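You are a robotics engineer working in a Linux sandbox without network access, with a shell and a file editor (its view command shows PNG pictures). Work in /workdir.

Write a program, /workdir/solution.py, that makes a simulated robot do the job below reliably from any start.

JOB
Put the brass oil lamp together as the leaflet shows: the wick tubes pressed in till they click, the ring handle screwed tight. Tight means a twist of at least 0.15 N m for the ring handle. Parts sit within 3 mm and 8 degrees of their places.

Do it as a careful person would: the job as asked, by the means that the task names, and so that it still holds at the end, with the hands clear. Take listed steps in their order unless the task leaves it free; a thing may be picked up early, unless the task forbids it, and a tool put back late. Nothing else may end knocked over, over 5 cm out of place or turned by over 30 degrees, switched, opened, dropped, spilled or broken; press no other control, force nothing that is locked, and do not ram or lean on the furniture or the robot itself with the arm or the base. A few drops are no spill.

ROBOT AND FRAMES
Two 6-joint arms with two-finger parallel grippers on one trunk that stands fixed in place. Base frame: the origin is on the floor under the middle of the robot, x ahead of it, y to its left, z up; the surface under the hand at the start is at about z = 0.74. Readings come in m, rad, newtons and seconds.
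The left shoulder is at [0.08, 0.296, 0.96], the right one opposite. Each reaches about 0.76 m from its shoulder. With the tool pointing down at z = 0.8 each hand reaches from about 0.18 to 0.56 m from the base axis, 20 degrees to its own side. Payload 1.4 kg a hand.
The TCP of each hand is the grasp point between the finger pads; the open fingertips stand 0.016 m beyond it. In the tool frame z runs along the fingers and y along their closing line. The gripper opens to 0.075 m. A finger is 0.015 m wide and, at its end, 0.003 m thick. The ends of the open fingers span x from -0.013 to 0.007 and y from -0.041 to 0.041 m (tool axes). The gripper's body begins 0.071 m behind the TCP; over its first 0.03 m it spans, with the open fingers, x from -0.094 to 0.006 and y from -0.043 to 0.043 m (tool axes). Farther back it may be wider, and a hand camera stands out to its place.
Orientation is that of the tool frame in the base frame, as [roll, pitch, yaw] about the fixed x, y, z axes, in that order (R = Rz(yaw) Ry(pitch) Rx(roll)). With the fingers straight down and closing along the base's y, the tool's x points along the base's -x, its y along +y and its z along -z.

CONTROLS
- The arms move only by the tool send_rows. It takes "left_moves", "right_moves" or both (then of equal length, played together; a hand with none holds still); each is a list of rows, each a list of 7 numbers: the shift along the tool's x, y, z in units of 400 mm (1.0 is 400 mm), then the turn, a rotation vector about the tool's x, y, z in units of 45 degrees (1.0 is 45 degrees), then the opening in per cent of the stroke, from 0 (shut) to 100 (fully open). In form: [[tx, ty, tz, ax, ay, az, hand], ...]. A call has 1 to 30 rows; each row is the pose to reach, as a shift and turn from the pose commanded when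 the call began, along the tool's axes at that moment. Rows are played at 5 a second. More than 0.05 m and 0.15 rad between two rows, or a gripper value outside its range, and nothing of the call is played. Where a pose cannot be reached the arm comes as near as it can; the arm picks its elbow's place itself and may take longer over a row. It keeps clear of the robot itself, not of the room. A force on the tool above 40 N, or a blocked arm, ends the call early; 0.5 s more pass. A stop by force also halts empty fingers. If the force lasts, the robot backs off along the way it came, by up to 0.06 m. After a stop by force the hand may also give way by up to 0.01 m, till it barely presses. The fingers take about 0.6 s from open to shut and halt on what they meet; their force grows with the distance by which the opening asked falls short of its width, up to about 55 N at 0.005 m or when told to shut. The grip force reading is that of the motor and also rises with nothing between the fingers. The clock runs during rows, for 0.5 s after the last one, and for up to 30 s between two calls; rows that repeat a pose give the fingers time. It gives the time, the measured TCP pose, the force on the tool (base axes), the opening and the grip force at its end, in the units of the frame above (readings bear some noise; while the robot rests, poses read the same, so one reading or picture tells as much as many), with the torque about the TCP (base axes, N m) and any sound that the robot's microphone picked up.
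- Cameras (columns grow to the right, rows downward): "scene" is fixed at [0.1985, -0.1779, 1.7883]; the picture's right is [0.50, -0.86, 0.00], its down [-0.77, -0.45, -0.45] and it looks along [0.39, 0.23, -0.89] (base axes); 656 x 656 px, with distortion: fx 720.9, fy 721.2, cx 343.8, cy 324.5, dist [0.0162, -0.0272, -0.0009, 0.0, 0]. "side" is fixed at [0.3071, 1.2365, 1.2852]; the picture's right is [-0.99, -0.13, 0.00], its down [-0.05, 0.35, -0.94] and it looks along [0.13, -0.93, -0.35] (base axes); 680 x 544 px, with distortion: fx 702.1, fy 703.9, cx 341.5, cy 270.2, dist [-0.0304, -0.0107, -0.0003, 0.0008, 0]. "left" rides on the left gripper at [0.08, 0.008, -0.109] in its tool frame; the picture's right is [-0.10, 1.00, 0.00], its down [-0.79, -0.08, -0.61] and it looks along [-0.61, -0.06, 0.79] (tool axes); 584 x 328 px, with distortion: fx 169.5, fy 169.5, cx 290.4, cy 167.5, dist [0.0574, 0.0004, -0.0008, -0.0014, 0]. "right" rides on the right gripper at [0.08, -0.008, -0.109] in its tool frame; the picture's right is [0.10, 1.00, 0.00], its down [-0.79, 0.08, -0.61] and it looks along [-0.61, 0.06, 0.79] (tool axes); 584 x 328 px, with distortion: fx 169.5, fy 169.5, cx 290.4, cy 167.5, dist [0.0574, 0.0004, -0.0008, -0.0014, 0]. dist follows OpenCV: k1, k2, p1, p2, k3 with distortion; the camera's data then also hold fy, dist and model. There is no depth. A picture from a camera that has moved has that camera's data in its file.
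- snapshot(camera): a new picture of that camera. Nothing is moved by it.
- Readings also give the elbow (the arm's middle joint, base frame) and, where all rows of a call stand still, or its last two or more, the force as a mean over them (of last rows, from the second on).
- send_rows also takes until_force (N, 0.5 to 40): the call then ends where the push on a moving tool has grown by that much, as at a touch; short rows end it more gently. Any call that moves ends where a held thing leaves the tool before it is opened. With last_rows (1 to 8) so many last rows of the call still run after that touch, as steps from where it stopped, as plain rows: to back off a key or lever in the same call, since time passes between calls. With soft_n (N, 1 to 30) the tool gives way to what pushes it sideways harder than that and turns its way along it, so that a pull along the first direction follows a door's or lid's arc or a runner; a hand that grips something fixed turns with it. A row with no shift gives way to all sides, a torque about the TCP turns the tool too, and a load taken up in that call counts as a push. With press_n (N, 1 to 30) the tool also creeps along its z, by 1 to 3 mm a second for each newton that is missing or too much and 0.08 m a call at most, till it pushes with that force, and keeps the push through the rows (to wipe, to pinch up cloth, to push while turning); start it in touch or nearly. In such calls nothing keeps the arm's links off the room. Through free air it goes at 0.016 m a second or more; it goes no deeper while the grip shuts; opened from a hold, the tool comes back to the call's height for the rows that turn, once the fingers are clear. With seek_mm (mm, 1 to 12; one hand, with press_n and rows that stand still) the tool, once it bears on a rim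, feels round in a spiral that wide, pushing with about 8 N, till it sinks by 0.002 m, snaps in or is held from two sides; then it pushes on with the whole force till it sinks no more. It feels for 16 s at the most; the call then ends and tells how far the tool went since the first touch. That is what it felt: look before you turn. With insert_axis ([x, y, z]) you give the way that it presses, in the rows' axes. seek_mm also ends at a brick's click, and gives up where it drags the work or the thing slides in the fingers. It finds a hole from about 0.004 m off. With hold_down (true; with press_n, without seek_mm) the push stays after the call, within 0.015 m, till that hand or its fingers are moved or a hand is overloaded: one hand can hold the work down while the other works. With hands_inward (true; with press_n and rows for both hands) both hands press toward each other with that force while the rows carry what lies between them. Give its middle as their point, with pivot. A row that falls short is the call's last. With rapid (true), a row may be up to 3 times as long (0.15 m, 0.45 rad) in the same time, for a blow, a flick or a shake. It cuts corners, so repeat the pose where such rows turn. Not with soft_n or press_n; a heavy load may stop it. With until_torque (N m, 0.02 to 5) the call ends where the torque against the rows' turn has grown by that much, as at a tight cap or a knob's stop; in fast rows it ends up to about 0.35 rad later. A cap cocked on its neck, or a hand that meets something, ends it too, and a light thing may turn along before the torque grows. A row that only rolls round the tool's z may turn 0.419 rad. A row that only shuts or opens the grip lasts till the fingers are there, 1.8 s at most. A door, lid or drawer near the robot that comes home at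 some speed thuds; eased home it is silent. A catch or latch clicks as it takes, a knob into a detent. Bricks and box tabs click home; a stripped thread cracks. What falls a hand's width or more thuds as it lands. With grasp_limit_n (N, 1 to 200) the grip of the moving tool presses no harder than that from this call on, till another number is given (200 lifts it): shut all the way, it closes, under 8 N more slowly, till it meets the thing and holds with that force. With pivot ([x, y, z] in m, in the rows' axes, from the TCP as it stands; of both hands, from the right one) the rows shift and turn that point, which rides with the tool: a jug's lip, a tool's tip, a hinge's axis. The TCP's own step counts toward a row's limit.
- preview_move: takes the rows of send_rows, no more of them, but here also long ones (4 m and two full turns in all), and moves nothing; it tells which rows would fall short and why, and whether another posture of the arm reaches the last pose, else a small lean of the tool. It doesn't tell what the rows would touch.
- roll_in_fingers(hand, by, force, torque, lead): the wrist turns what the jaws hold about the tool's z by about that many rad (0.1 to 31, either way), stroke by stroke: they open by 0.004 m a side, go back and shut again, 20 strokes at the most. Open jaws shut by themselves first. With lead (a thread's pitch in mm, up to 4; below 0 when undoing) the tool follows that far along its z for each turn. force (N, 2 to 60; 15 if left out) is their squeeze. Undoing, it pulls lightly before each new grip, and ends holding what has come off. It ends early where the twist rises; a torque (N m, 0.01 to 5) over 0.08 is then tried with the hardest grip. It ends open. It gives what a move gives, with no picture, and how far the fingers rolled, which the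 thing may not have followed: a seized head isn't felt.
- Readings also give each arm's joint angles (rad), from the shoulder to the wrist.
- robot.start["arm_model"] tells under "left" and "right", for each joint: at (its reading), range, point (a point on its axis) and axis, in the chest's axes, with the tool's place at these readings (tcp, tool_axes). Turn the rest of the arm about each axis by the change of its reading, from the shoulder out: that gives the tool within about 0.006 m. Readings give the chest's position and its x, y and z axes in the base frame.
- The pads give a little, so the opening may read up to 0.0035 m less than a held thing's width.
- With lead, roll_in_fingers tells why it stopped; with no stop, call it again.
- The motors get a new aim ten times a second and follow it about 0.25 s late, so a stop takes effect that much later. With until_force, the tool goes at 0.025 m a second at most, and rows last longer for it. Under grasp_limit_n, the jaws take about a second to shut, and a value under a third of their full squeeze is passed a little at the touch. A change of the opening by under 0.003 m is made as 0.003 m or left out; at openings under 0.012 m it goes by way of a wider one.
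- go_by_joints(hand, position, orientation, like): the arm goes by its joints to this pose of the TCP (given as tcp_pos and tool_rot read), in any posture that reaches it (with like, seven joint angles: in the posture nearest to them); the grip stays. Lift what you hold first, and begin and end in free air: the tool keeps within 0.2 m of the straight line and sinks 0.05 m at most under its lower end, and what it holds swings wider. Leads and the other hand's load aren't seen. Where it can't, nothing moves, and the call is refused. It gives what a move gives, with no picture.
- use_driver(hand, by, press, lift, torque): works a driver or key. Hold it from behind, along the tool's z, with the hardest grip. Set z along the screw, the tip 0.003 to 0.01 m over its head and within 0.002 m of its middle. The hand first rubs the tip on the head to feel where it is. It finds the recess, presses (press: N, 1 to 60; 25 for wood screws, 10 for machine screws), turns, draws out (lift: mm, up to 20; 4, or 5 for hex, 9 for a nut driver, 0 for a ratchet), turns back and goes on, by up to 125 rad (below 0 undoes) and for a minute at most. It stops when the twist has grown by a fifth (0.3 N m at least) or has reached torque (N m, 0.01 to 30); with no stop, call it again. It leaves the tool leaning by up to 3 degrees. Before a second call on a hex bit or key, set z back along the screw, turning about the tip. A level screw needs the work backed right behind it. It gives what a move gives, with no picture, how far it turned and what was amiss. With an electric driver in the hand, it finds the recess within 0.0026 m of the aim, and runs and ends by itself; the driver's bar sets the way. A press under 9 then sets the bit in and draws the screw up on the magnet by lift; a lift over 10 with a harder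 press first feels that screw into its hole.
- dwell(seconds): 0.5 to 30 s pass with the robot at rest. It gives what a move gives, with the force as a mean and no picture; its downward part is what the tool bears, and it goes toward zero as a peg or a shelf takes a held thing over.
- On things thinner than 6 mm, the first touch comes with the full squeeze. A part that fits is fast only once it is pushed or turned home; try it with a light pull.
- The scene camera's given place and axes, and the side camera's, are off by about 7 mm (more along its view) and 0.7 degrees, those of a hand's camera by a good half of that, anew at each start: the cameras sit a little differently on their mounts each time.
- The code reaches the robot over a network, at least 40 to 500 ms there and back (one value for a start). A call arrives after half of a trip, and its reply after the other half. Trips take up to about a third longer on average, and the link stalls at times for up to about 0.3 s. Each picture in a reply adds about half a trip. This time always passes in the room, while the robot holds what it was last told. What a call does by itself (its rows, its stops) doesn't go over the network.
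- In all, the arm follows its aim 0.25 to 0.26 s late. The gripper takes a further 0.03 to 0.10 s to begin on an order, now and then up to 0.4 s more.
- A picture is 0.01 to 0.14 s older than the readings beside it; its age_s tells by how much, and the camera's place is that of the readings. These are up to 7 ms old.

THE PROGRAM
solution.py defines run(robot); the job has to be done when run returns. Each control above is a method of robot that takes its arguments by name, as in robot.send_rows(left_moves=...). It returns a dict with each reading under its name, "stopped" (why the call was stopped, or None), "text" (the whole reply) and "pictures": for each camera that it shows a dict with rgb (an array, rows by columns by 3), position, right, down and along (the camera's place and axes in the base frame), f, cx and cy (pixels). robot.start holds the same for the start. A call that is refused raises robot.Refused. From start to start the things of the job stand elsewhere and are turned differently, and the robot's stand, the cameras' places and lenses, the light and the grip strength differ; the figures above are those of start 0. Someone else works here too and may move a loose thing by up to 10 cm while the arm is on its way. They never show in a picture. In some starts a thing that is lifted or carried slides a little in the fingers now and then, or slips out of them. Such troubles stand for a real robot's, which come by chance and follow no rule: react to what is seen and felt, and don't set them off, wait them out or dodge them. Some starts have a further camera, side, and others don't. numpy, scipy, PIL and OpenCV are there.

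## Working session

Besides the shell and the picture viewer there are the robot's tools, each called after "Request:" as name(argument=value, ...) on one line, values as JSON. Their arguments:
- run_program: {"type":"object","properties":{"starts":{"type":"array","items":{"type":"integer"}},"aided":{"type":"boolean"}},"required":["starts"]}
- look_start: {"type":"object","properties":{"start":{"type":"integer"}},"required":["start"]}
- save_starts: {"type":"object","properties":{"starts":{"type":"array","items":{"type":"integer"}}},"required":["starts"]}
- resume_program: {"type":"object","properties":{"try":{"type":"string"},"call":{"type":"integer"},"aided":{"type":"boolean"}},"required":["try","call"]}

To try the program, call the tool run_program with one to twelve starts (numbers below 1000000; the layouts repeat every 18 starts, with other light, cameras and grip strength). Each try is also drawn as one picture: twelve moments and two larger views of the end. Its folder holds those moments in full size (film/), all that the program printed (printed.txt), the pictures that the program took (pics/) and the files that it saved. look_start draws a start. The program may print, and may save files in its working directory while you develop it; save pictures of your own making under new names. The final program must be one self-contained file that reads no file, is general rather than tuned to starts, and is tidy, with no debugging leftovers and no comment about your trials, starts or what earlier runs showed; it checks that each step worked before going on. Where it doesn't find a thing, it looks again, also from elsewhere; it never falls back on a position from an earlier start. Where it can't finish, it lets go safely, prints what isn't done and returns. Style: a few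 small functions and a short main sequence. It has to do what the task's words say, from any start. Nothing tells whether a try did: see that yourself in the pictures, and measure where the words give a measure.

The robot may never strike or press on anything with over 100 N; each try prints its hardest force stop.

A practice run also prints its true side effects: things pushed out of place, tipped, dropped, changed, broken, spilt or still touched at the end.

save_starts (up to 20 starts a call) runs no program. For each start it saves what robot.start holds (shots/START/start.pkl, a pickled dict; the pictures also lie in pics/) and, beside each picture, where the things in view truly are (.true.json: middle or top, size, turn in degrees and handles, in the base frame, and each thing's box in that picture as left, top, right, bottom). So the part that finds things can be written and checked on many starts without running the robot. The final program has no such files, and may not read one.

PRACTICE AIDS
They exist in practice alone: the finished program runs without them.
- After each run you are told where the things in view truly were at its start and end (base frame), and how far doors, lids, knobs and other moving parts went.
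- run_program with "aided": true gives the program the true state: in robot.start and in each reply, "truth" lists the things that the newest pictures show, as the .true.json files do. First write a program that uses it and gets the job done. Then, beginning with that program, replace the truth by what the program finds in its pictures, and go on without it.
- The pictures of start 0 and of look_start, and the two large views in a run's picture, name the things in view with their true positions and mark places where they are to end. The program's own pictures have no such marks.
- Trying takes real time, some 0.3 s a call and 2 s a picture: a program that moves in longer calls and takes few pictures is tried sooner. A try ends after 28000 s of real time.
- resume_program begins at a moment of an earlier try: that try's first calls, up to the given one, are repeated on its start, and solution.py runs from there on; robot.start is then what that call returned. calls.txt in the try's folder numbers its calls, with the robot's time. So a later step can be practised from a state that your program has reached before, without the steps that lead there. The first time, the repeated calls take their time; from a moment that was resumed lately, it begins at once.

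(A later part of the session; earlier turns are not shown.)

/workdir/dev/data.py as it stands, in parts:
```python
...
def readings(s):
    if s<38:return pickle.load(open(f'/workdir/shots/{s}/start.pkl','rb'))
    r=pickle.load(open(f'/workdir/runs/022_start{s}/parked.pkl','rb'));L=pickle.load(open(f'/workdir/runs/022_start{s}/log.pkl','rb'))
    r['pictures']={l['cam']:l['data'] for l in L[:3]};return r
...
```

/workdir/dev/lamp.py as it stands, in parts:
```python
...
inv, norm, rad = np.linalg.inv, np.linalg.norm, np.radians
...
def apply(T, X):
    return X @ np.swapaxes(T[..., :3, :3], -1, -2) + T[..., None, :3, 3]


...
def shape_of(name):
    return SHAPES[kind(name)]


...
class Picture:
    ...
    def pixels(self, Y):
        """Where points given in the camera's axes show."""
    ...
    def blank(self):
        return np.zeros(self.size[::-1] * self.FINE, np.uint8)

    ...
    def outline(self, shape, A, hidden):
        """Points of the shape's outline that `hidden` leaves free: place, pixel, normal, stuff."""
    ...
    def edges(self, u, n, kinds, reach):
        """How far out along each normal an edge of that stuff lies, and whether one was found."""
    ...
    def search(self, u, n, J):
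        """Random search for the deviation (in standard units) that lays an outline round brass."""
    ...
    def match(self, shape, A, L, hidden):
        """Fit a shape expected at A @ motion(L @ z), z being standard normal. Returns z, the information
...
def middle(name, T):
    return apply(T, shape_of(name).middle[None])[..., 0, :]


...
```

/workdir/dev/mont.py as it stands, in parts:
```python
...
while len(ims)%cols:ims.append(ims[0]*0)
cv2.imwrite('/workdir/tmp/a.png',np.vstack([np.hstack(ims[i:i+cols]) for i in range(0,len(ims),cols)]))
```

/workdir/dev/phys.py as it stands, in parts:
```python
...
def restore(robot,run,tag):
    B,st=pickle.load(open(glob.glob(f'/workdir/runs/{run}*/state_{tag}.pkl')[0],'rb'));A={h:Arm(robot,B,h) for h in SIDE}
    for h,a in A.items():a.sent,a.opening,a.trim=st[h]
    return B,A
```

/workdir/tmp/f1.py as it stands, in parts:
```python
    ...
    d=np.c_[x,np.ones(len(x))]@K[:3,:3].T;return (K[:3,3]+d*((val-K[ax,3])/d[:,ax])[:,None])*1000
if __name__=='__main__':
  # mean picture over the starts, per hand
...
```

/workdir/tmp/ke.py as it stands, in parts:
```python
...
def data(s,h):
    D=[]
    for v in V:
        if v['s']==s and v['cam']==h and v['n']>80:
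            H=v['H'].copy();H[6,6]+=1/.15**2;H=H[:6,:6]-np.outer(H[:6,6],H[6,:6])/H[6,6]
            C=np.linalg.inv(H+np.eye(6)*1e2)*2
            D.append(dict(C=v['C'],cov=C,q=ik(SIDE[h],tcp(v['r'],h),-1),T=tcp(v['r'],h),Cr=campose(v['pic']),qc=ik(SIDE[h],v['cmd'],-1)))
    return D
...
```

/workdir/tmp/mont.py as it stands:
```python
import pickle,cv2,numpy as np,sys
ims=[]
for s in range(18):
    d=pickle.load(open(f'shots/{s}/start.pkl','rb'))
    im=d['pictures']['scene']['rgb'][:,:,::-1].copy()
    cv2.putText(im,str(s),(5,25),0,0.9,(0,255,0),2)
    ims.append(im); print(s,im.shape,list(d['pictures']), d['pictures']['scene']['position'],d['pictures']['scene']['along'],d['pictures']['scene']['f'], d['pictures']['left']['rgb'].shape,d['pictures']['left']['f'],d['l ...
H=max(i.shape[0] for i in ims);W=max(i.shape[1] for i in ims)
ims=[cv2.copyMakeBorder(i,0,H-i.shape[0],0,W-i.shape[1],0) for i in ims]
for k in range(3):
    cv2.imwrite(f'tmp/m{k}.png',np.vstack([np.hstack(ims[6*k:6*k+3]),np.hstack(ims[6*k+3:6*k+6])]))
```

Request:
run_program(starts=[2], aided=true)

```text
start 2: the program ran to its end; ended at 723 s after 401 calls; force stops 0; side effects: lucerna wick is still touched; picture: runs/030_start2/film.png
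truly, at the start (base frame, m): lamp foot middle [0.493, -0.064, 0.837], turned 8.0 degrees; lamp stem middle [0.447, 0.246, 0.775], turned 118.0 degrees; oil font middle [0.526, 0.102, 0.768], turned 172.0 degrees; font cover middle [0.298, -0.244, 0.753], turned 54.0 degrees; wick tube middle [0.337, -0.097, 0.749], turned 60.0 degrees; wick tube middle [0.573, -0.207, 0.749], turned 137.0 degrees; wick tube middle [0.599, -0.284, 0.749], turned 112.0 degrees; ring handle middle [0.38, -0.394, 0.748], turned 27.0 degrees; parts board middle [0.46, -0.315, 0.753], turned -90.0 degrees
truly, at the end (base frame, m): lamp foot middle [0.33, 0.056, 0.837], turned 37.0 degrees; lamp stem middle [0.33, 0.056, 0.81], turned 68.0 degrees; oil font middle [0.336, 0.07, 0.873], turned 158.0 degrees; font cover middle [0.298, -0.244, 0.753], turned 54.0 degrees; wick tube middle [0.451, 0.254, 0.815], turned -151.0 degrees; wick tube middle [0.367, 0.009, 0.899], turned 177.0 degrees; wick tube middle [0.271, 0.048, 0.899], turned -42.0 degrees; ring handle middle [0.38, -0.394, 0.748], turned 27.0 degrees
the tube 1 has moved
the tube 1 has moved
the tube 2 has moved
the tube 2 or the font is not where it should be
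no clear way for the right arm
the tube 3 has moved
the right arm does not get where it should
the left arm does not get where it should
the left arm does not get where it should
the left arm does not get where it should
the left arm does not get where it should
the left arm does not get where it should
the left arm does not get where it should
the left arm does not get where it should
Not done: tube 3, cover, ring
```

```bash
cd /workdir && cut -c1-230 runs/030_start2/pics.txt
```

```text
STEP stand_foot call 0 t 0 cpu 0
> clear_hands call 0 t 0
> overview call 2 t 8
  pic 1 scene 
 > survey scene call 3 t 8
  = leaflet:1/0.34/0.0 foot:1/0.97/0.0 foot:165/1.00/2.4 board:1/0.72/0.0 board:236/0.69/1.5 font:1/0.81/0.0 font:212/0.79/0.2 ring:1/0.87/0.0 ring:143/0.80/0.8 cover:1/0.96/0.0 cover:71/0.94/0.2 stem:1/0.95/0.0 stem:72/0.99/0.6 t
  pic 2 left left:197/0.97/1.2 foot:85/0.84/1.6 font:174/0.80/1.6 stem:58/0.86/1.0
  pic 3 right right:191/0.97/1.0 board:112/0.97/1.4 foot:224/0.95/1.8 font:47/0.68/0.6 ring:83/0.93/2.1 cover:66/0.97/1.3 t3:38/0.87/0.6 t2:22/0.68/0.2 t1:23/0.74/0.3
> stand_foot call 5 t 8
 > choose_spot call 5 t 8
  = [0.33 0.05 0.74]
 > take foot call 5 t 8
  > plan foot call 5 t 8
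   = right (178, 7.5, 45, 45) 0 take [ 0.497 -0.067  0.917] z [ 0.45  0.22 -0.87] put (array([0.329, 0.049, 0.917]), array([ 0.25,  0.43, -0.87])) cpu 0.3
   pic 4 right right:181/0.97/1.0 font:203/0.78/1.8 stem:95/0.94/1.1
  > survey right call 7 t 20
   = foot:1/1.07/0.0 foot:209/0.89/0.5 | foot(499,-67,837)
  > plan foot call 7 t 20
   = right (178, 7.5, 45, 45) 0 take [ 0.498 -0.068  0.917] z [ 0.44  0.24 -0.87] put (array([0.329, 0.049, 0.917]), array([ 0.32,  0.38, -0.87])) cpu 0.3
   pic 5 right right:182/0.98/0.7 foot:211/0.98/2.7 font:200/0.74/1.6 stem:91/0.96/1.9
   miss [-0.2  1.5 -0.8] [-3. -2. -0.  2.  4.  3.]
   pic 6 right right:182/0.97/0.5 foot:276/0.99/1.3 font:195/0.78/0.6 stem:105/0.95/0.4 t1:38/0.74/1.3
  > lift right foot call 12 t 28
    pic 7 right foot:224/1.00/0.6 font:198/0.77/0.8 stem:91/0.97/0.8 t1:23/0.87/1.6
 > set_down right foot call 19 t 34
   pic 8 right foot:209/0.99/1.1 font:156/0.81/1.4 stem:31/0.97/1.1
   miss [-2.4 -4.3 -4.2] [ -3.  -4.  -5. -10.   7.   1.]
  > let_go right foot call 36 t 52
   pic 9 right right:182/0.94/0.6 foot:192/1.00/1.2 font:164/0.73/2.2 stem:47/0.94/1.4
STEP fit stem call 42 t 59 cpu 8
> fit stem call 42 t 59
 > take stem call 42 t 59
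  > plan stem call 42 t 59
   = left (65, 28.5, 52, 52) 0 take [0.451 0.246 0.81 ] z [ 0.18  0.47 -0.87] put (array([0.333, 0.054, 0.845]), array([ 0.47,  0.16, -0.87])) cpu 0.4
   pic 10 left left:189/0.99/0.9 font:79/0.91/2.5
  > survey left call 45 t 71
   = stem:1/1.01/0.0 stem:76/0.83/0.9 | stem(451,247,775)
  > plan stem call 45 t 71
   = left (65, 28.5, 52, 52) 0 take [0.451 0.246 0.81 ] z [ 0.18  0.47 -0.87] put (array([0.333, 0.054, 0.845]), array([ 0.47,  0.16, -0.87])) cpu 0.4
   pic 11 left left:187/1.00/0.7 font:121/0.91/2.0 stem:88/0.93/1.4
   miss [-1.4 -0.9 -0.6] [ 3. -1. -1. -2. -0. -5.]
   pic 12 left left:187/1.00/0.6 font:194/0.93/1.4 stem:113/0.98/1.1
  > lift left stem call 50 t 79
    pic 13 left font:120/0.88/0.8 stem:68/1.00/1.3
 > watch left call 53 t 88
  > viewpoint right call 53 t 88
   = [ 0.4358  0.9394  1.3599  0.5006  1.4196 -0.7811]
  pic 14 left board:47/0.98/1.7 foot:50/0.98/0.4 font:170/0.76/2.0 ring:101/0.87/1.3 cover:39/0.69/1.9 t3:23/0.61/0.3
  pic 15 right right:86/0.84/2.0 foot:468/0.88/1.0 stem:179/0.66/1.2
   miss [ 5.4 -0.4  4.1] [  1.   7.  -7.  17. -16.   1.]
   miss [-1.2  1.7  1.1] [  2.  12.  -9.  13. -18.  -3.]
   miss [ 0.4 -1.6  1.1] [  2.   3.   7.   3. -16.  -5.]
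   miss [ 0.8 -0.5  0.5] [  1.   5.   4.  10. -17.  -2.]
  pic 16 left board:74/0.97/1.4 foot:58/0.98/0.3 stem:20/1.00/0.7 font:190/0.71/1.2 ring:92/0.80/1.2 cover:43/0.86/1.1 t3:24/0.46/0.4
  pic 17 right right:86/0.90/1.6 foot:466/0.85/0.3 stem:163/0.88/1.1
   miss [-1.4  0.9  0. ] [  2.   6.   5.   5. -15.  -4.]
   miss [-0.1  1.3 -1.1] [  3.   5.   1.   7. -19.  -4.]
   miss [ 0.   0.4 -0.8] [  2.   4.   0.   8. -18.  -2.]
  pic 18 left board:78/0.94/0.4 foot:59/0.98/0.5 stem:19/1.00/0.2 font:186/0.76/0.4 ring:91/0.81/0.7 cover:47/0.79/0.9 t3:24/0.58/0.5
  pic 19 right right:86/0.88/1.4 foot:460/0.86/0.3 stem:155/0.93/0.3
  pic 20 right right:86/0.92/1.2 foot:431/0.89/0.2 stem:146/0.92/0.9
   entered [  0.4256   1.0459 146.3301] 0.159
 > let_go left stem foot call 74 t 126
  pic 21 left left:176/0.94/0.4 board:65/0.89/2.3 foot:84/1.00/1.3 font:177/0.75/0.7 ring:109/0.80/0.8 cover:40/0.85/0.7 t3:24/0.62/0.2
  pic 22 right right:86/0.87/1.0 foot:391/0.83/0.3 stem:74/0.96/0.8
   seated [ 0.2428 -0.0194  0.6637]
STEP fit font call 81 t 134 cpu 14
> fit font call 81 t 134
 > take font call 81 t 134
  > plan font call 81 t 134
   = left (51, 45.5, 68, 68) 0 take [0.524 0.089 0.799] z [ 0.3  -0.16 -0.94] put (array([0.33 , 0.059, 0.904]), array([ 0.21, -0.27, -0.94])) cpu 0.3
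   pic 23 left left:192/0.97/0.5 board:194/0.99/1.0 t1:22/0.64/0.6 t2:25/0.56/1.3
  > survey left call 84 t 145
   = font:1/1.06/0.0 font:322/0.87/1.3 | font(529,87,768)
  > plan font call 84 t 145
   = left (51, 45.5, 68, 68) 0 take [0.524 0.089 0.799] z [ 0.3  -0.16 -0.94] put (array([0.329, 0.058, 0.904]), array([ 0.26, -0.22, -0.94])) cpu 0.3
   pic 24 left left:192/0.97/0.4 board:194/0.98/1.0 font:322/0.90/0.8 t1:23/0.70/0.3 t2:25/0.72/1.0
   miss [-0.5 -0.2  0.1] [ 1. -0.  2. -3. -2. -5.]
   pic 25 left left:192/0.98/0.3 board:168/0.99/2.4 font:371/0.92/3.6 t1:25/0.80/0.4 t2:23/0.70/0.6
  > lift left font call 89 t 153
    pic 26 left board:199/0.99/0.6 font:344/0.91/2.8 t1:24/0.62/0.2 t2:25/0.68/1.2
 > watch left call 92 t 161
  > viewpoint right call 92 t 161
   = [ 0.5454  0.502   2.2528 -0.0634  0.8397 -1.4641]
  pic 27 left font:206/0.79/0.5 foot:120/0.93/0.9
  pic 28 right right:19/1.00/0.4 foot:221/0.84/1.3 font:117/0.81/2.3 stem:50/1.00/1.5
   miss [ 4.3 -4.7  6.3] [ 0.  5. 11.  7.  0. -5.]
   miss [0.1 0.1 0.8] [ 0.  4. 17.  4.  0. -4.]
  pic 29 left font:215/0.89/0.4 foot:126/0.99/2.5 stem:18/1.00/0.9
  pic 30 right right:18/1.00/0.2 foot:223/0.76/0.6 font:378/0.71/1.9 stem:54/1.00/0.2
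   miss [-0.9  0.5 -1.5] [ 2.  9.  5. 12. -2. -5.]
   miss [ 0.2 -0.3  1.3] [ 1.  7. 12.  8. -1. -7.]
  pic 31 left font:214/0.90/0.4 foot:126/0.98/0.4 stem:18/1.00/0.1
  pic 32 right right:19/0.95/0.4 foot:224/0.80/1.2 font:366/0.67/1.1 stem:52/0.98/0.3
  pic 33 right right:19/0.95/0.3 foot:173/0.79/0.4 font:653/0.76/0.7 stem:54/0.98/0.6
   entered [-0.0145  0.1461 76.5772] 0.08900000000000001
 > let_go left font foot call 108 t 187
  pic 34 left left:105/0.96/0.4 foot:41/0.93/0.3 font:230/0.87/0.6 t1:15/0.60/0.7
  pic 35 right right:19/0.95/0.3 foot:145/0.66/0.8 font:257/0.93/1.8 stem:26/1.00/0.2
   seated [-0.3022  0.0809  0.6351]
STEP plug tube 1 call 115 t 195 cpu 19
> fit tube 1 call 115 t 195
 > take tube 1 call 115 t 195
  > plan tube 1 call 115 t 195
   = right (20, 16.5, 34, 34) 0 take [ 0.572 -0.205  0.758] z [ 0.37 -0.34 -0.87] put (array([ 0.372, -0.002,  0.909]), array([-0.38,  0.78, -0.5 ])) cpu 0.2
   pic 36 right right:182/0.85/1.5 board:240/1.00/1.6 t2:35/0.83/1.0
  > survey right call 118 t 205
   = t1:1/1.01/0.0 t1:45/0.71/0.6 | tube 1(579,-212,749)
  > plan tube 1 call 118 t 205
   = right (20, 16.5, 34, 34) 0 take [ 0.573 -0.206  0.757] z [ 0.37 -0.33 -0.87] put (array([ 0.372, -0.002,  0.909]), array([-0.38,  0.78, -0.5 ])) cpu 0.2
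   pic 37 right right:182/0.87/1.5 board:238/1.00/2.0 t1:44/0.75/1.1 t2:35/0.77/1.2
   miss [-0.7  0.1  2.2] [ -1.   9. -10.   5.   1.  -1.]
   miss [0.2 1.3 2.4] [ -2.   7.   2. -11.   1.   4.]
   miss [0.2 0.3 2.2] [ -3.  11.   1. -12.   2.   3.]
   miss [ 2.2 -0.8  2.1] [ -4.  12.   5. -10.  13.   1.]
   pic 38 right right:172/0.90/1.4 board:292/1.00/1.2 t1:48/0.10/0.5
  TROUBLE the tube 1 has moved call 125
> clear_hands call 125 t 218
> overview call 127 t 225
  pic 39 scene board:234/0.70/0.6 foot:120/0.85/0.4 font:153/0.88/0.5 ring:146/0.79/0.7 cover:71/0.96/0.2 t2:37/0.86/0.3 t1:40/0.85/2.2 t3:33/0.76/0.3
 > survey scene call 128 t 225
  =  | leaflet(765,-84,873) foot(333,54,837) board(464,-320,749) font(333,55,874) ring(383,-399,748) cover(301,-248,752) stem(333,54,810) tube 1(574,-215,749) tube 2(604,-288,749) tube 3(340,-99,749)
  pic 40 left left:194/0.97/0.5 foot:139/0.71/1.0 font:35/1.00/0.9 stem:22/1.00/0.4
  pic 41 right right:182/0.98/1.5 board:133/1.00/0.5 ring:84/0.82/1.3 cover:68/0.99/0.8 t3:40/0.85/1.2 t1:23/0.65/0.2 t2:22/0.68/0.3
> fit tube 1 call 130 t 225
 > take tube 1 call 130 t 225
  > plan tube 1 call 130 t 225
   = right (20, 16.5, 34, 34) 0 take [ 0.568 -0.211  0.757] z [ 0.38 -0.32 -0.87] put (array([ 0.372, -0.002,  0.909]), array([-0.38,  0.78, -0.5 ])) cpu 0.2
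   pic 42 right right:175/0.91/1.2 board:240/1.00/1.4 t2:27/0.70/0.1
  > survey right call 132 t 231
   = t1:1/1.08/0.0 t1:45/0.82/0.5 | tube 1(574,-217,749)
  > plan tube 1 call 132 t 231
   = right (20, 16.5, 34, 34) 0 take [ 0.568 -0.212  0.757] z [ 0.38 -0.32 -0.87] put (array([ 0.372, -0.002,  0.909]), array([-0.38,  0.78, -0.5 ])) cpu 0.2
   pic 43 right right:182/0.82/1.0 board:234/1.00/1.6 t1:45/0.76/0.9 t2:33/0.82/0.8
   miss [-1.   0.1  2.5] [ -2.  18.   4. -18.   5.   3.]
   miss [ 0.1 -1.   2.3] [ -2.  23.   2. -20.  11.   4.]
   miss [-0.3  1.   2.1] [ -4.  29.  -4. -18.  12.   5.]
   miss [ 0.9 -0.6  2.2] [ -3.  33.  -3. -19.  12.   2.]
   pic 44 right right:182/0.90/1.7 board:315/1.00/1.1 t1:47/0.04/0.1
  TROUBLE the tube 1 has moved call 139
> clear_hands call 139 t 244
> overview call 141 t 250
  pic 45 scene board:234/0.70/0.5 foot:119/0.87/0.1 font:154/0.88/0.5 ring:145/0.81/0.9 cover:71/0.94/0.2 t2:37/0.86/0.1 t1:39/0.74/2.0 t3:33/0.76/0.5
 > survey scene call 142 t 250
  =  | leaflet(765,-84,873) foot(334,54,837) board(464,-320,749) font(333,54,874) ring(383,-400,748) cover(302,-249,752) stem(334,54,810) tube 1(570,-221,749) tube 2(605,-289,749) tube 3(341,-100,749)
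  pic 46 left left:192/0.97/0.4 foot:142/0.70/1.0 font:36/1.00/0.6 stem:23/1.00/0.2
  pic 47 right right:182/0.98/1.3 board:133/0.99/0.4 ring:84/0.82/1.4 cover:68/0.97/0.5 t3:37/0.84/0.9 t1:25/0.76/0.5 t2:21/0.48/0.3
> fit tube 1 call 144 t 250
 > take tube 1 call 144 t 250
  > plan tube 1 call 144 t 250
   = right (20, 16.5, 34, 34) 0 take [ 0.564 -0.216  0.757] z [ 0.38 -0.33 -0.87] put (array([ 0.373, -0.002,  0.909]), array([-0.38,  0.78, -0.5 ])) cpu 0.2
   pic 48 right right:168/0.89/1.0 board:249/1.00/0.7 t2:24/0.67/0.5
  > survey right call 146 t 256
   = t1:1/1.03/0.0 t1:43/0.77/0.6 | tube 1(571,-223,749)
  > plan tube 1 call 146 t 256
   = right (20, 16.5, 34, 34) 0 take [ 0.564 -0.217  0.757] z [ 0.38 -0.32 -0.87] put (array([ 0.373, -0.002,  0.909]), array([-0.38,  0.78, -0.5 ])) cpu 0.2
   pic 49 right right:169/0.89/0.9 board:247/1.00/2.2 t1:44/0.80/1.5 t2:24/0.67/0.6
   miss [-1.1  1.1  2.5] [ -4.  35.   3. -34.   8.   1.]
   miss [ 2.6 -0.8  2.4] [ -3.  39.   2. -26.  13.  -1.]
   miss [-1.4  0.4  2.2] [ -3.  46.  -2. -31.  12.  -0.]
   miss [ 0.1 -0.6  2.4] [ -1.  49.   0. -37.   8.  -2.]
   pic 50 right right:174/0.92/0.9 board:313/1.00/1.0 t1:48/0.98/0.6
  > lift right tube 1 call 154 t 272
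    pic 51 right board:267/1.00/3.7 t1:25/0.92/1.1 t2:24/0.75/1.5
 > watch right call 157 t 282
  > viewpoint left call 157 t 282
   = [-0.2678  0.9145  1.6061  0.2163 -1.1727  1.9106]
  pic 52 right foot:48/0.98/2.3 font:159/0.88/0.9
  pic 53 left left:88/1.00/1.4 board:86/1.00/1.4 foot:146/0.85/1.3 font:285/0.87/1.4 stem:38/1.00/0.8 t1:74/0.73/1.6 cover:51/0.94/0.3 t3:29/0.69/0.8 t2:24/0.79/0.6
   miss [ 3.3  4.1 -6.5] [ -1.  19.   5. -11. -25.   1.]
   miss [ 0.8 -0.7 -6.1] [ -1.  12.   2.   0. -17.   3.]
   miss [-2.4 -0.7 -6.2] [-3.  9. -8.  8. -5.  8.]
   miss [ 0.7  0.1 -3.5] [-4.  0. -4. 10. -2.  4.]
  pic 54 right foot:77/0.81/2.7 font:208/0.89/3.1
  pic 55 left left:88/1.00/1.4 board:55/0.95/0.3 foot:145/0.86/0.6 font:266/0.86/0.9 stem:38/0.97/0.3 t1:32/0.97/1.6 cover:37/0.32/0.3 t3:29/0.69/0.3 t2:26/0.58/0.4
   miss [-0.9 -1.4 -0.3] [-2.  0. -2.  0.  3. -4.]
   miss [0.5 0.4 0.5] [-3. -3.  4. -6.  3. -4.]
  pic 56 right foot:73/0.77/0.9 font:198/0.94/0.6
  pic 57 left left:88/1.00/1.2 board:62/0.98/0.2 foot:146/0.86/0.3 font:272/0.88/0.8 stem:38/0.97/0.2 t1:58/0.83/1.2 cover:52/0.46/0.1 t3:29/0.76/0.2 t2:24/0.71/0.4
   miss [ 0.  -0.1 -0.5] [-3. -1. -1. -0.  3.  6.]
  pic 58 right foot:72/0.76/0.6 font:198/0.91/0.7
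  pic 59 left left:88/1.00/1.1 board:59/1.00/0.1 foot:146/0.86/0.3 font:274/0.88/0.7 stem:38/0.97/0.2 t1:55/0.89/0.8 cover:49/0.43/0.2 t3:29/0.72/0.2 t2:24/0.67/0.4
  pic 60 left left:88/1.00/1.0 board:57/1.00/0.2 foot:146/0.86/0.2 font:251/0.79/3.0 stem:38/1.00/0.2 t1:23/0.87/0.2 cover:18/0.00/0.0 t3:29/0.86/0.1 t2:24/0.71/0.3
   entered [ 0.1408 -0.0596  1.6715] 0.01
 > let_go right tube 1 font call 176 t 313
  pic 61 right right:113/0.74/1.9 foot:60/0.88/1.3 font:172/0.85/1.5
  pic 62 left left:88/1.00/0.9 board:89/1.00/0.2 foot:148/0.86/0.3 font:253/0.76/2.2 stem:37/1.00/0.1 t1:56/0.91/1.0 cover:52/0.88/0.2 t3:29/0.76/0.2 t2:26/0.65/0.4
   seated [-0.3354  0.049   0.6592]
> press tube 1 call 183 t 320
  pic 63 left left:89/0.99/1.4 board:104/0.81/1.2 foot:31/0.97/0.5 font:216/0.95/1.9 t1:18/0.94/0.8 cover:60/0.95/0.6 ring:54/0.78/0.8 t3:26/0.58/0.4
   miss [-0.1 -0.4 -0.8] [ 2. -4.  4. -2. -2. -0.]
  pic 64 left left:83/1.00/1.3 board:106/0.86/0.7 foot:39/1.00/0.7 font:277/0.95/0.5 t1:19/1.00/0.3 cover:58/0.95/0.1 ring:50/0.76/0.2 t3:29/0.72/0.2
   miss [-0.4 -0.5 -0.6] [ 3. -3.  0.  2. -4. -6.]
  CALL 195 send_rows left None heard: snap
STEP plug tube 2 call 198 t 350 cpu 32
> fit tube 2 call 198 t 350
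 > take tube 2 call 198 t 350
  > plan tube 2 call 198 t 350
   = right (20, 16.5, 34, 34) 0 take [ 0.602 -0.28   0.756] z [ 0.26 -0.59 -0.77] put (array([0.266, 0.051, 0.91 ]), array([ 0.76, -0.09, -0.64])) cpu 0.3
   pic 65 right right:182/0.97/1.1 board:177/0.64/1.9 ring:78/0.27/1.4
  > survey right call 201 t 358
   = t2:1/1.02/0.0 t2:47/0.83/0.3 | tube 2(605,-291,749)
  > plan tube 2 call 201 t 358
   = right (20, 16.5, 34, 34) 0 take [ 0.602 -0.282  0.756] z [ 0.24 -0.6  -0.77] put (array([0.266, 0.051, 0.91 ]), array([ 0.76, -0.09, -0.64])) cpu 0.3
   pic 66 right right:182/0.95/1.1 board:175/0.74/0.5 t2:46/0.78/0.5 ring:90/0.37/1.1
   miss [-0.9  0.4  3.2] [ -2.  11. -13.   3.   5.   3.]
   miss [2.3 0.1 3.5] [ -2.   7.   6. -10.   7.   3.]
   miss [0.6 0.5 3.2] [ -3.   9.  14. -20.   9.   7.]
   miss [ 0.3 -0.   2.9] [ -4.  10.  19. -28.  12.   7.]
   pic 67 right right:182/0.93/1.3 board:195/0.77/2.7 t2:47/0.06/0.6 ring:65/0.08/2.2
  TROUBLE the tube 2 has moved call 208
> clear_hands call 208 t 371
> overview call 210 t 378
  pic 68 scene board:234/0.70/0.5 foot:119/0.87/0.2 font:159/0.87/0.4 ring:144/0.83/0.8 cover:71/0.93/0.2 t2:37/0.92/1.7 t3:33/0.73/0.3
 > survey scene call 211 t 378
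  =  | leaflet(765,-84,873) foot(334,54,837) board(465,-321,749) font(334,54,874) ring(383,-400,748) cover(302,-249,752) stem(334,53,810) tube 1(367,5,902) tube 2(609,-286,749) tube 3(341,-100,749)
  pic 69 left left:89/0.99/1.2 foot:131/0.74/1.0 font:34/1.00/1.0 stem:20/1.00/0.1
  pic 70 right right:182/0.98/1.1 board:134/0.98/0.7 ring:83/0.84/1.2 cover:69/0.99/0.8 t3:39/0.82/1.2 t2:22/0.73/0.6
> fit tube 2 call 213 t 378
 > take tube 2 call 213 t 378
  > plan tube 2 call 213 t 378
   = right (20, 16.5, 34, 34) 0 take [ 0.605 -0.277  0.756] z [ 0.24 -0.6  -0.77] put (array([0.266, 0.051, 0.91 ]), array([ 0.76, -0.09, -0.64])) cpu 0.3
< truncated lines 223-264 >
...be 2 call 250 t 452
    pic 85 right right:182/0.95/0.9 board:196/0.99/2.1 foot:120/0.93/0.8 font:69/0.99/1.0 t2:47/0.79/0.2 stem:60/0.83/0.2 t3:46/0.96/0.4
> overview call 258 t 466
  pic 86 scene board:234/0.71/0.4 foot:119/0.89/0.2 font:154/0.90/0.5 ring:145/0.79/0.7 cover:71/0.94/0.2 t2:37/0.76/0.4 t3:34/0.68/0.5
 > survey scene call 259 t 466
  =  | leaflet(765,-84,873) foot(334,53,837) board(464,-320,749) font(333,54,874) ring(383,-400,747) cover(302,-249,752) stem(334,53,810) tube 1(370,7,901) tube 2(402,-167,749) tube 3(341,-100,749)
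  pic 87 left left:89/0.99/1.0 foot:153/0.69/1.3 font:46/1.00/0.3 stem:32/1.00/0.3
  pic 88 right right:182/0.98/1.1 board:130/1.00/0.9 foot:23/0.87/0.3 ring:84/0.87/1.2 cover:66/0.98/0.5 t2:28/0.57/0.7 t3:37/0.89/1.1
> fit tube 2 call 261 t 466
 > take tube 2 call 261 t 466
  > plan tube 2 call 261 t 466
   = right (20, 16.5, 34, 34) 0 take [ 0.398 -0.174  0.758] z [ 0.27  0.42 -0.87] put (array([0.348, 0.112, 0.909]), array([ 0.85, -0.19, -0.5 ])) cpu 0.3
   pic 89 right right:181/0.99/0.7 board:214/1.00/3.9 foot:132/0.83/0.9 font:112/0.93/1.0 stem:53/0.79/0.3 t3:46/0.80/0.2
  > survey right call 263 t 472
   = t2:1/0.96/0.0 t2:44/0.68/0.3 | tube 2(403,-167,749)
  > plan tube 2 call 263 t 472
   = right (20, 16.5, 34, 34) 0 take [ 0.398 -0.175  0.756] z [ 0.34  0.54 -0.77] put (array([0.266, 0.048, 0.91 ]), array([ 0.75, -0.16, -0.64])) cpu 0.3
   pic 90 right right:181/0.98/0.6 board:195/1.00/1.5 foot:118/0.97/1.2 font:96/0.88/1.3 t2:49/0.73/0.7 stem:60/0.85/0.3 t3:47/0.94/0.4
   miss [-1.4  1.3  2.1] [ -5.   8.   4. -18.   4.   4.]
   miss [-1.2 -0.4  1.9] [ -2.  16.  -5. -13.  -2.   4.]
   pic 91 right right:181/0.98/0.4 board:206/1.00/4.1 cover:56/0.91/1.5 foot:93/0.91/2.2 font:57/0.95/1.2 t2:46/0.80/0.6 stem:26/0.81/0.4 t3:37/0.95/0.5
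  > lift right tube 2 call 269 t 483
    pic 92 right board:196/1.00/2.1 foot:120/0.99/0.8 font:93/0.95/1.3 t2:27/0.44/1.7 stem:60/0.87/0.4 t3:51/0.90/0.4
 > watch right call 272 t 493
  > viewpoint left call 272 t 493
   = [-0.2507 -0.2643  2.5459 -0.0374 -1.1047 -0.4635]
  pic 93 right board:150/0.97/1.2 foot:47/0.98/0.9 font:111/0.92/1.6 t1:17/0.82/0.7 cover:56/0.95/0.8 ring:96/0.77/0.3 t3:25/0.52/0.6
  pic 94 left left:89/0.99/1.6 foot:49/0.90/1.2 font:345/0.85/4.7 t2:38/0.79/0.6 t1:21/1.00/0.7 cover:57/0.98/1.0
   miss [ 0.7  2.5 -4.5] [-3.  0.  1. -5.  3.  5.]
   miss [ 0.3  0.8 -1.9] [-2. -5.  3. -2.  3.  9.]
  pic 95 right board:165/0.99/1.7 foot:68/0.99/0.5 font:146/0.96/0.7 t1:19/0.89/0.4 cover:59/0.97/0.5 ring:102/0.76/0.6 t3:23/0.52/0.4
  pic 96 left left:89/0.99/1.6 foot:48/0.94/0.7 font:343/0.86/1.5 t2:33/0.76/0.5 t1:21/1.00/0.6 cover:57/0.98/0.5
   miss [-0.4  0.3 -1.3] [-2. -5.  1.  2. -2.  3.]
  pic 97 right board:165/0.97/1.0 foot:70/0.97/0.5 font:145/0.94/0.7 t1:19/0.89/0.3 cover:60/0.98/0.4 ring:101/0.76/0.4 t3:24/0.46/0.4
  pic 98 left left:89/0.99/1.6 foot:48/0.96/0.5 font:343/0.85/0.9 t2:33/0.76/0.4 t1:21/1.00/0.5 cover:57/0.98/0.2
  pic 99 left left:89/0.99/1.5 foot:48/0.94/0.5 font:338/0.82/1.7 t1:20/1.00/0.8 cover:57/0.96/0.1
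   entered [-1.116   0.8079  0.8323] 0.01
 > let_go right tube 2 font call 284 t 511
  pic 100 right right:135/0.99/1.4 board:149/0.97/1.1 foot:61/1.00/2.0 font:115/0.91/1.6 t1:16/0.88/0.2 cover:54/0.96/0.2 ring:94/0.86/0.4 t3:24/0.50/0.1
  pic 101 left left:89/0.98/1.4 foot:48/0.98/0.5 font:337/0.86/1.3 t2:32/1.00/0.8 t1:20/1.00/0.5 cover:56/0.98/0.2
   seated [-0.1987  0.0469  0.7087]
> press tube 2 call 291 t 519
  pic 102 left left:87/0.98/0.7 foot:107/0.90/1.2 font:183/0.91/2.2 t2:15/0.93/0.3 t1:14/0.93/0.4 cover:38/1.00/1.1 ring:19/0.95/0.2 t3:19/0.26/0.3
   miss [-0.5  0.6 -0.3] [ 1. -3. -2.  2.  1. -4.]
  pic 103 left left:76/1.00/0.8 foot:128/0.77/1.1 font:200/0.95/0.8 t2:19/0.84/0.4 t1:17/0.94/0.4 cover:41/0.93/0.5 t3:17/0.53/0.1
   miss [ 0.2  0.4 -0.6] [ 2. -5. -1.  2. -2. -4.]
  CALL 303 send_rows left None heard: snap
STEP plug tube 3 call 306 t 550 cpu 50
> fit tube 3 call 306 t 550
 > take tube 3 call 306 t 550
  > plan tube 3 call 306 t 550
   = left (20, 16.5, 34, 34) 0 take [ 0.345 -0.091  0.758] z [-0.25 -0.43 -0.87] put (array([0.357, 0.119, 0.909]), array([-0.18, -0.85, -0.5 ])) cpu 0.4
   pic 104 left left:161/0.88/2.0 board:193/1.00/1.9 cover:35/1.00/0.7 ring:47/0.68/0.6
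  > survey left call 308 t 556
   = t3:1/0.96/0.0 t3:45/0.62/0.4 | tube 3(340,-99,749)
  > plan tube 3 call 308 t 556
   = right (20, 16.5, 34, 34) 0 take [ 0.339 -0.1    0.758] z [ 0.  0. -1.] put (array([0.346, 0.111, 0.9  ]), array([ 1.  , -0.04, -0.  ])) cpu 0.4
   pic 105 right right:143/0.99/0.6 board:49/1.00/1.2 foot:53/0.60/0.5 t3:47/0.55/0.6
   miss [-2.1  1.5  0.7] [-5.  5. -5.  2. -1.  7.]
   miss [0.2 0.3 0.7] [-5.  3.  1. -5. -0.  9.]
   pic 106 right right:181/0.79/0.9 t3:58/0.83/0.9
  > lift right tube 3 call 315 t 575
    pic 107 right board:48/1.00/0.3 foot:43/0.70/1.2 t3:32/0.84/0.5
 TROUBLE no clear way for the right arm call 317
> clear_hands call 317 t 578
 > set_aside right tube 3 call 317 t 578
  > choose_aside right tube 3 call 317 t 578
   = [ 0.38   -0.1204  0.7587]
  > set_down right tube 3 call 317 t 578
    pic 108 right board:75/0.99/1.0 foot:60/0.88/2.2 font:64/0.94/3.0 t3:32/0.88/0.3
   miss [ 0.5 -0.5 -2.7] [-3. -0. -4.  5. -3.  3.]
   > let_go right tube 3 call 321 t 589
    pic 109 right right:167/0.98/0.4 board:111/0.98/0.8 foot:45/0.80/2.0 font:50/0.96/1.3 t3:48/0.62/1.4
> overview call 328 t 600
  pic 110 scene board:234/0.71/0.5 foot:119/0.90/0.1 font:135/0.84/0.8 ring:145/0.78/0.7 cover:72/0.96/0.1 t3:35/0.63/0.1
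 > survey scene call 329 t 600
  =  | leaflet(765,-84,873) foot(335,55,837) board(465,-319,749) font(334,55,874) ring(383,-398,747) cover(302,-247,752) stem(335,54,810) tube 1(371,8,901) tube 2(275,46,901) tube 3(372,-118,749)
  pic 111 left left:186/0.97/2.3 foot:144/0.72/1.5 font:45/1.00/2.2 stem:27/1.00/0.9
  pic 112 right right:182/0.98/0.5 board:133/0.98/0.6 ring:85/0.88/1.3 cover:67/0.99/0.6 t3:37/0.78/0.6
> fit tube 3 call 331 t 600
 > take tube 3 call 331 t 600
  > plan tube 3 call 331 t 600
   = left (20, 16.5, 34, 34) 0 take [ 0.375 -0.11   0.758] z [-0.18 -0.47 -0.87] put (array([0.359, 0.119, 0.909]), array([-0.18, -0.85, -0.5 ])) cpu 0.3
   pic 113 left left:171/0.90/1.8 board:152/1.00/1.7 cover:44/1.00/0.8 ring:30/0.67/1.2
  > survey left call 334 t 610
   = t3:1/1.02/0.0 t3:46/0.72/0.4 | tube 3(372,-118,749)
  > plan tube 3 call 334 t 610
   = left (20, 16.5, 34, 34) 0 take [ 0.375 -0.111  0.757] z [-0.21 -0.46 -0.87] put (array([0.359, 0.119, 0.909]), array([-0.18, -0.85, -0.5 ])) cpu 0.4
   pic 114 left left:180/0.92/1.9 board:161/0.99/1.8 t3:46/0.54/0.5 cover:55/0.91/0.5 ring:38/0.79/0.8
  TROUBLE the tube 3 has moved call 336
> clear_hands call 336 t 613
> overview call 338 t 622
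  pic 115 scene board:234/0.71/0.5 foot:119/0.87/0.2 font:135/0.85/0.6 ring:144/0.82/0.7 cover:72/0.92/0.2 t3:35/0.86/0.6
 > survey scene call 339 t 622
  =  | leaflet(765,-84,873) foot(335,55,837) board(464,-319,749) font(334,55,874) ring(383,-398,748) cover(302,-247,752) stem(335,54,810) tube 1(371,8,901) tube 2(275,47,901) tube 3(371,-117,749)
  pic 116 left left:186/0.96/2.0 foot:144/0.72/1.3 font:48/1.00/1.6 stem:29/1.00/1.0
  pic 117 right right:182/0.98/0.5 board:133/0.99/0.6 ring:82/0.85/1.3 cover:67/0.91/0.5 t3:36/0.78/1.3
> fit tube 3 call 341 t 622
 > take tube 3 call 341 t 622
  > plan tube 3 call 341 t 622
   = left (20, 16.5, 34, 34) 0 take [ 0.376 -0.11   0.758] z [-0.21 -0.45 -0.87] put (array([0.359, 0.119, 0.909]), array([-0.18, -0.85, -0.5 ])) cpu 0.3
   pic 118 left left:182/0.92/1.8 board:160/0.99/1.9 cover:55/0.98/0.3 ring:38/0.58/0.8
  > survey left call 343 t 630
   = t3:1/0.96/0.0 t3:45/0.58/0.4 | tube 3(371,-118,749)
  > plan tube 3 call 343 t 630
   = left (20, 16.5, 34, 34) 0 take [ 0.375 -0.111  0.757] z [-0.23 -0.44 -0.87] put (array([0.359, 0.119, 0.909]), array([-0.18, -0.85, -0.5 ])) cpu 0.4
   pic 119 left left:186/0.91/1.7 board:165/0.99/1.1 t3:47/0.64/0.6 cover:55/0.96/0.3 ring:44/0.68/0.5
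   miss [ 0.1 -0.3  1.9] [ 2. -1. -2.  2. -2. -3.]
   pic 120 left left:184/0.97/1.7 board:176/0.98/1.0 t3:49/0.86/0.7 cover:60/0.80/0.6 ring:50/0.64/0.5
  > lift left tube 3 call 348 t 638
    pic 121 left board:171/0.99/2.9 ring:47/0.57/0.2
 > watch left call 352 t 650
  > viewpoint right call 352 t 650
   = [ 1.391   1.1713  0.6057  1.2262 -0.866   0.2378]
   CALL 354 send_rows right None right hand out of reach, approached as far as the arm can: row 5 (row 5: the arm would meet the robot's body; short by 0.007 m and 0.017 rad)
   CALL 356 send_rows right None right hand out of reach, approached as far as the arm can: row 14 (row 14: the arm would meet the other arm; short by 0.026 m and 0.07 rad) the right forearm leant on something, up to 15 N
   CALL 358 send_rows right None right hand out of reach, approached as far as the arm can: row 7 (row 7: the arm would meet the other arm; short by 0.013 m and 0.0 rad)
  TROUBLE the right arm does not get where it should call 359
> clear_hands call 359 t 669
 > set_aside left tube 3 call 359 t 669
  > choose_aside left tube 3 call 359 t 669
   = [0.4024 0.2171 0.7589]
  > set_down left tube 3 call 359 t 669
    CALL 360 send_rows left None left hand out of reach, approached as far as the arm can: row 2 (row 2: the arm would meet the other arm; short by 0.002 m and 0.122 rad)
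    CALL 362 send_rows left None left hand out of reach, approached as far as the arm can: row 1 (row 1: the arm would meet the other arm; short by 0.007 m and 0.087 rad)
    CALL 364 send_rows left None left hand out of reach, approached as far as the arm can: row 1 (row 1: the arm would meet the other arm; short by 0.007 m and 0.07 rad)
   TROUBLE the left arm does not get where it should call 365
> clear_hands call 365 t 676
 > set_aside left tube 3 call 365 t 676
  > choose_aside left tube 3 call 365 t 676
   = [0.4074 0.2276 0.7589]
  > set_down left tube 3 call 365 t 676
    CALL 366 send_rows left None left hand out of reach, approached as far as the arm can: row 24 (row 24: the arm would meet the other arm; short by 0.008 m and 0.035 rad)
    REFUSED 367 go_by_joints left it found no way there; nothing moved
    CALL 368 send_rows left None left hand out of reach, approached as far as the arm can: row 1 (row 1: the arm would meet the other arm; short by 0.026 m and 0.122 rad)
    REFUSED 369 go_by_joints left it found no way there; nothing moved
    CALL 370 send_rows left None left hand out of reach, approached as far as the arm can: row 1 (row 1: the arm would meet the other arm; short by 0.025 m and 0.105 rad)
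    REFUSED 371 go_by_joints left it found no way there; nothing moved
   TROUBLE the left arm does not get where it should call 371
STEP clear_hands call 371 t 684 cpu 65
> clear_hands call 371 t 684
 > set_aside left tube 3 call 371 t 684
  > choose_aside left tube 3 call 371 t 684
   = [0.4085 0.228  0.7589]
  > set_down left tube 3 call 371 t 684
    CALL 372 send_rows left None left hand out of reach, approached as far as the arm can: row 1 (row 1: the arm would meet the other arm; short by 0.019 m and 0.087 rad)
    REFUSED 373 go_by_joints left it found no way there; nothing moved
    CALL 374 send_rows left None left hand out of reach, approached as far as the arm can: row 1 (row 1: the arm would meet the other arm; short by 0.028 m and 0.122 rad)
    REFUSED 375 go_by_joints left it found no way there; nothing moved
    CALL 376 send_rows left None left hand out of reach, approached as far as the arm can: row 16 (row 16: the arm would meet the other arm; short by 0.008 m and 0.017 rad)
    REFUSED 377 go_by_joints left it found no way there; nothing moved
   TROUBLE the left arm does not get where it should call 377
> clear_hands call 377 t 692
 > set_aside left tube 3 call 377 t 692
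  > choose_aside left tube 3 call 377 t 692
   = [0.4146 0.226  0.7589]
  > set_down left tube 3 call 377 t 692
    CALL 378 send_rows left None left hand out of reach, approached as far as the arm can: row 1 (row 1: the arm would meet the other arm; short by 0.012 m and 0.07 rad)
    REFUSED 379 go_by_joints left it found no way there; nothing moved
    CALL 380 send_rows left None left hand out of reach, approached as far as the arm can: row 1 (row 1: the arm would meet the other arm; short by 0.03 m and 0.035 rad)
    REFUSED 381 go_by_joints left it found no way there; nothing moved
    CALL 382 send_rows left None left hand out of reach, approached as far as the arm can: row 25 (row 25: the arm would meet the other arm; short by 0.03 m and 0.07 rad)
   TROUBLE the left arm does not get where it should call 383
> clear_hands call 383 t 702
 > set_aside left tube 3 call 383 t 702
  > choose_aside left tube 3 call 383 t 702
   = [0.4162 0.2471 0.7589]
  > set_down left tube 3 call 383 t 702
    CALL 384 send_rows left None left hand out of reach, approached as far as the arm can: row 1 (row 1: the arm would meet the other arm; short by 0.004 m and 0.017 rad)
    CALL 386 send_rows left None left hand out of reach, approached as far as the arm can: row 1 (row 1: the arm would meet the other arm; short by 0.03 m and 0.087 rad)
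    CALL 388 send_rows left None left hand out of reach, approached as far as the arm can: row 7 (row 7: the arm would meet the other arm; short by 0.012 m and 0.035 rad)
   TROUBLE the left arm does not get where it should call 389
> clear_hands call 389 t 710
 > set_aside left tube 3 call 389 t 710
  > choose_aside left tube 3 call 389 t 710
   = [0.4075 0.2277 0.7589]
  > set_down left tube 3 call 389 t 710
    CALL 390 send_rows left None left hand out of reach, approached as far as the arm can: row 1 (row 1: the arm would meet the other arm; short by 0.016 m and 0.052 rad)
    CALL 392 send_rows left None left hand out of reach, approached as far as the arm can: row 1 (row 1: the arm would meet the other arm; short by 0.029 m and 0.087 rad)
    CALL 394 send_rows left None left hand out of reach, approached as far as the arm can: row 1 (row 1: the arm would meet the other arm; short by 0.029 m and 0.087 rad)
   TROUBLE the left arm does not get where it should call 395
> clear_hands call 395 t 716
 > set_aside left tube 3 call 395 t 716
  > choose_aside left tube 3 call 395 t 716
   = [0.4045 0.2359 0.7589]
  > set_down left tube 3 call 395 t 716
    CALL 396 send_rows left None left hand out of reach, approached as far as the arm can: row 1 (row 1: the arm would meet the other arm; short by 0.019 m and 0.087 rad)
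    CALL 398 send_rows left None left hand out of reach, approached as far as the arm can: row 1 (row 1: the arm would meet the other arm; short by 0.028 m and 0.105 rad)
    CALL 400 send_rows left None left hand out of reach, approached as far as the arm can: row 1 (row 1: the arm would meet the other arm; short by 0.031 m and 0.105 rad)
   TROUBLE the left arm does not get where it should call 401
END call 401 t 723 cpu 68
```

```bash
cd /workdir && cat dev/mont.py; cat > dev/lg.py <<'E'
"""lg.py RUN [from_call to_call] [-p]: compact log"""
import sys,glob,re
a=[x for x in sys.argv[1:] if x[0]!='-'];P='-p' in sys.argv;Q='-q' in sys.argv
for d in sorted(glob.glob(f'/workdir/runs/{int(a[0]):03d}_*')):
    lo,hi=(int(a[1]),int(a[2])) if len(a)>2 else (0,1e9);c=0;print(d)
    for l in open(d+'/pics.txt'):
        m=re.search(r'(?:call|CALL|REFUSED) (\d+)',l)
        if m:c=int(m.group(1))
        s=l.strip()
        if not lo<=c<=hi:continue
        if Q and not re.match(r'TROUBLE|CALL|REFUSED|END|Traceback|File|\w+Error|strokes|twist|STEP',s):continue
        if Q and ('heard: snap' in s or s.startswith('STEP')):continue
        if not P and re.match(r'pic|> (plan|survey|viewpoint|choose|let_go|lift)',s):continue
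        print(l.rstrip()[:200].replace('out of reach, approached as far as the arm can','OOR'))
E
cat > dev/crop.py <<'E'
"""crop.py RUN name half n...: crops round a part, raw and with outlines -> tmp/a.png"""
import sys,glob
from dbg import *
def load(run):
    d=glob.glob(f'/workdir/runs/{run}*' if '_' in run else f'/workdir/runs/{int(run):03d}_*')[0]
    return d,{e['n']:e for e in pickle.load(open(d+'/log.pkl','rb'))}
def picture(e):return Picture(dict(e['data'],rgb=cv2.imdecode(e['png'],1)))
if __name__=='__main__':
    d,L=load(sys.argv[1]);name=sys.argv[2].replace('_',' ');h=int(sys.argv[3]);out=[];S=max(2,round(190/h))
    for n in map(int,sys.argv[4:]):
        e=L[n];p=picture(e);A=e['rel'].get(name)
        if A is None:A=inv(e['world'][e['cam']]@inv(e['rel'][e['cam']]))@[x for x in L.values() if name in x['world'] and x['n']<n][-1]['world'][name]
        sh=shape_of(name);c=p.pixels(apply(A,sh.middle[None]))[0].astype(int)
        im=np.pad(p.data['rgb'][:,:,::-1],((500,500),(500,500),(0,0)))[c[1]-h+500:c[1]+h+500,c[0]-h+500:c[0]+h+500]
        im=cv2.resize((255*(im/255.)**.8).astype(np.uint8),None,fx=S,fy=S,interpolation=cv2.INTER_CUBIC);raw=im.copy()
        X,u,nn,k=p.outline(sh,A,p.blank())
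        if len(u):
            dd,ok=p.edges(u,nn,k,1.5)
            for a,o in zip(u-c+h,ok&(abs(dd)<.8)):cv2.circle(im,tuple(np.round(((a+.5)*S-.5)*8).astype(int)),10,(0,255,0) if o else (0,0,255),-1,16,3)
        cv2.putText(raw,str(n),(3,14),0,.5,(255,255,0));out.append(np.vstack([raw,im]))
    cv2.imwrite('/workdir/tmp/a.png',np.hstack(out))
E
cd dev && python crop.py 30 tube_1 40 37 38 44 50 && cp ../tmp/a.png ../tmp/b.png && python crop.py 30 tube_3 26 105 113 114 119
```

```text
import sys,glob,cv2,numpy as np
# usage: mont.py run cols scale[,x0,y0,x1,y1] n n n   (overlay pictures, 2x)
run=sorted(glob.glob(f'/workdir/runs/{sys.argv[1]}*'))[0];cols=int(sys.argv[2]);a=[float(x) for x in sys.argv[3].split(',')];ims=[]
for n in sys.argv[4:]:
    im=cv2.imread(glob.glob(f'{run}/o{int(n):03d}_*')[0])
    if len(a)>1:im=im[int(a[2]*2):int(a[4]*2),int(a[1]*2):int(a[3]*2)]
    im=cv2.resize(im,None,fx=a[0]/2,fy=a[0]/2,interpolation=cv2.INTER_AREA if a[0]<2 else cv2.INTER_CUBIC);cv2.putText(im,n,(5,20),0,.7,(0,255,255),2);ims.append(im)
H=max(i.shape[0] for i in ims);W=max(i.shape[1] for i in ims);ims=[np.pad(i,((0,H-i.shape[0]),(0,W-i.shape[1]),(0,0))) for i in ims]
while len(ims)%cols:ims.append(ims[0]*0)
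cv2.imwrite('/workdir/tmp/a.png',np.vstack([np.hstack(ims[i:i+cols]) for i in range(0,len(ims),cols)]))
```

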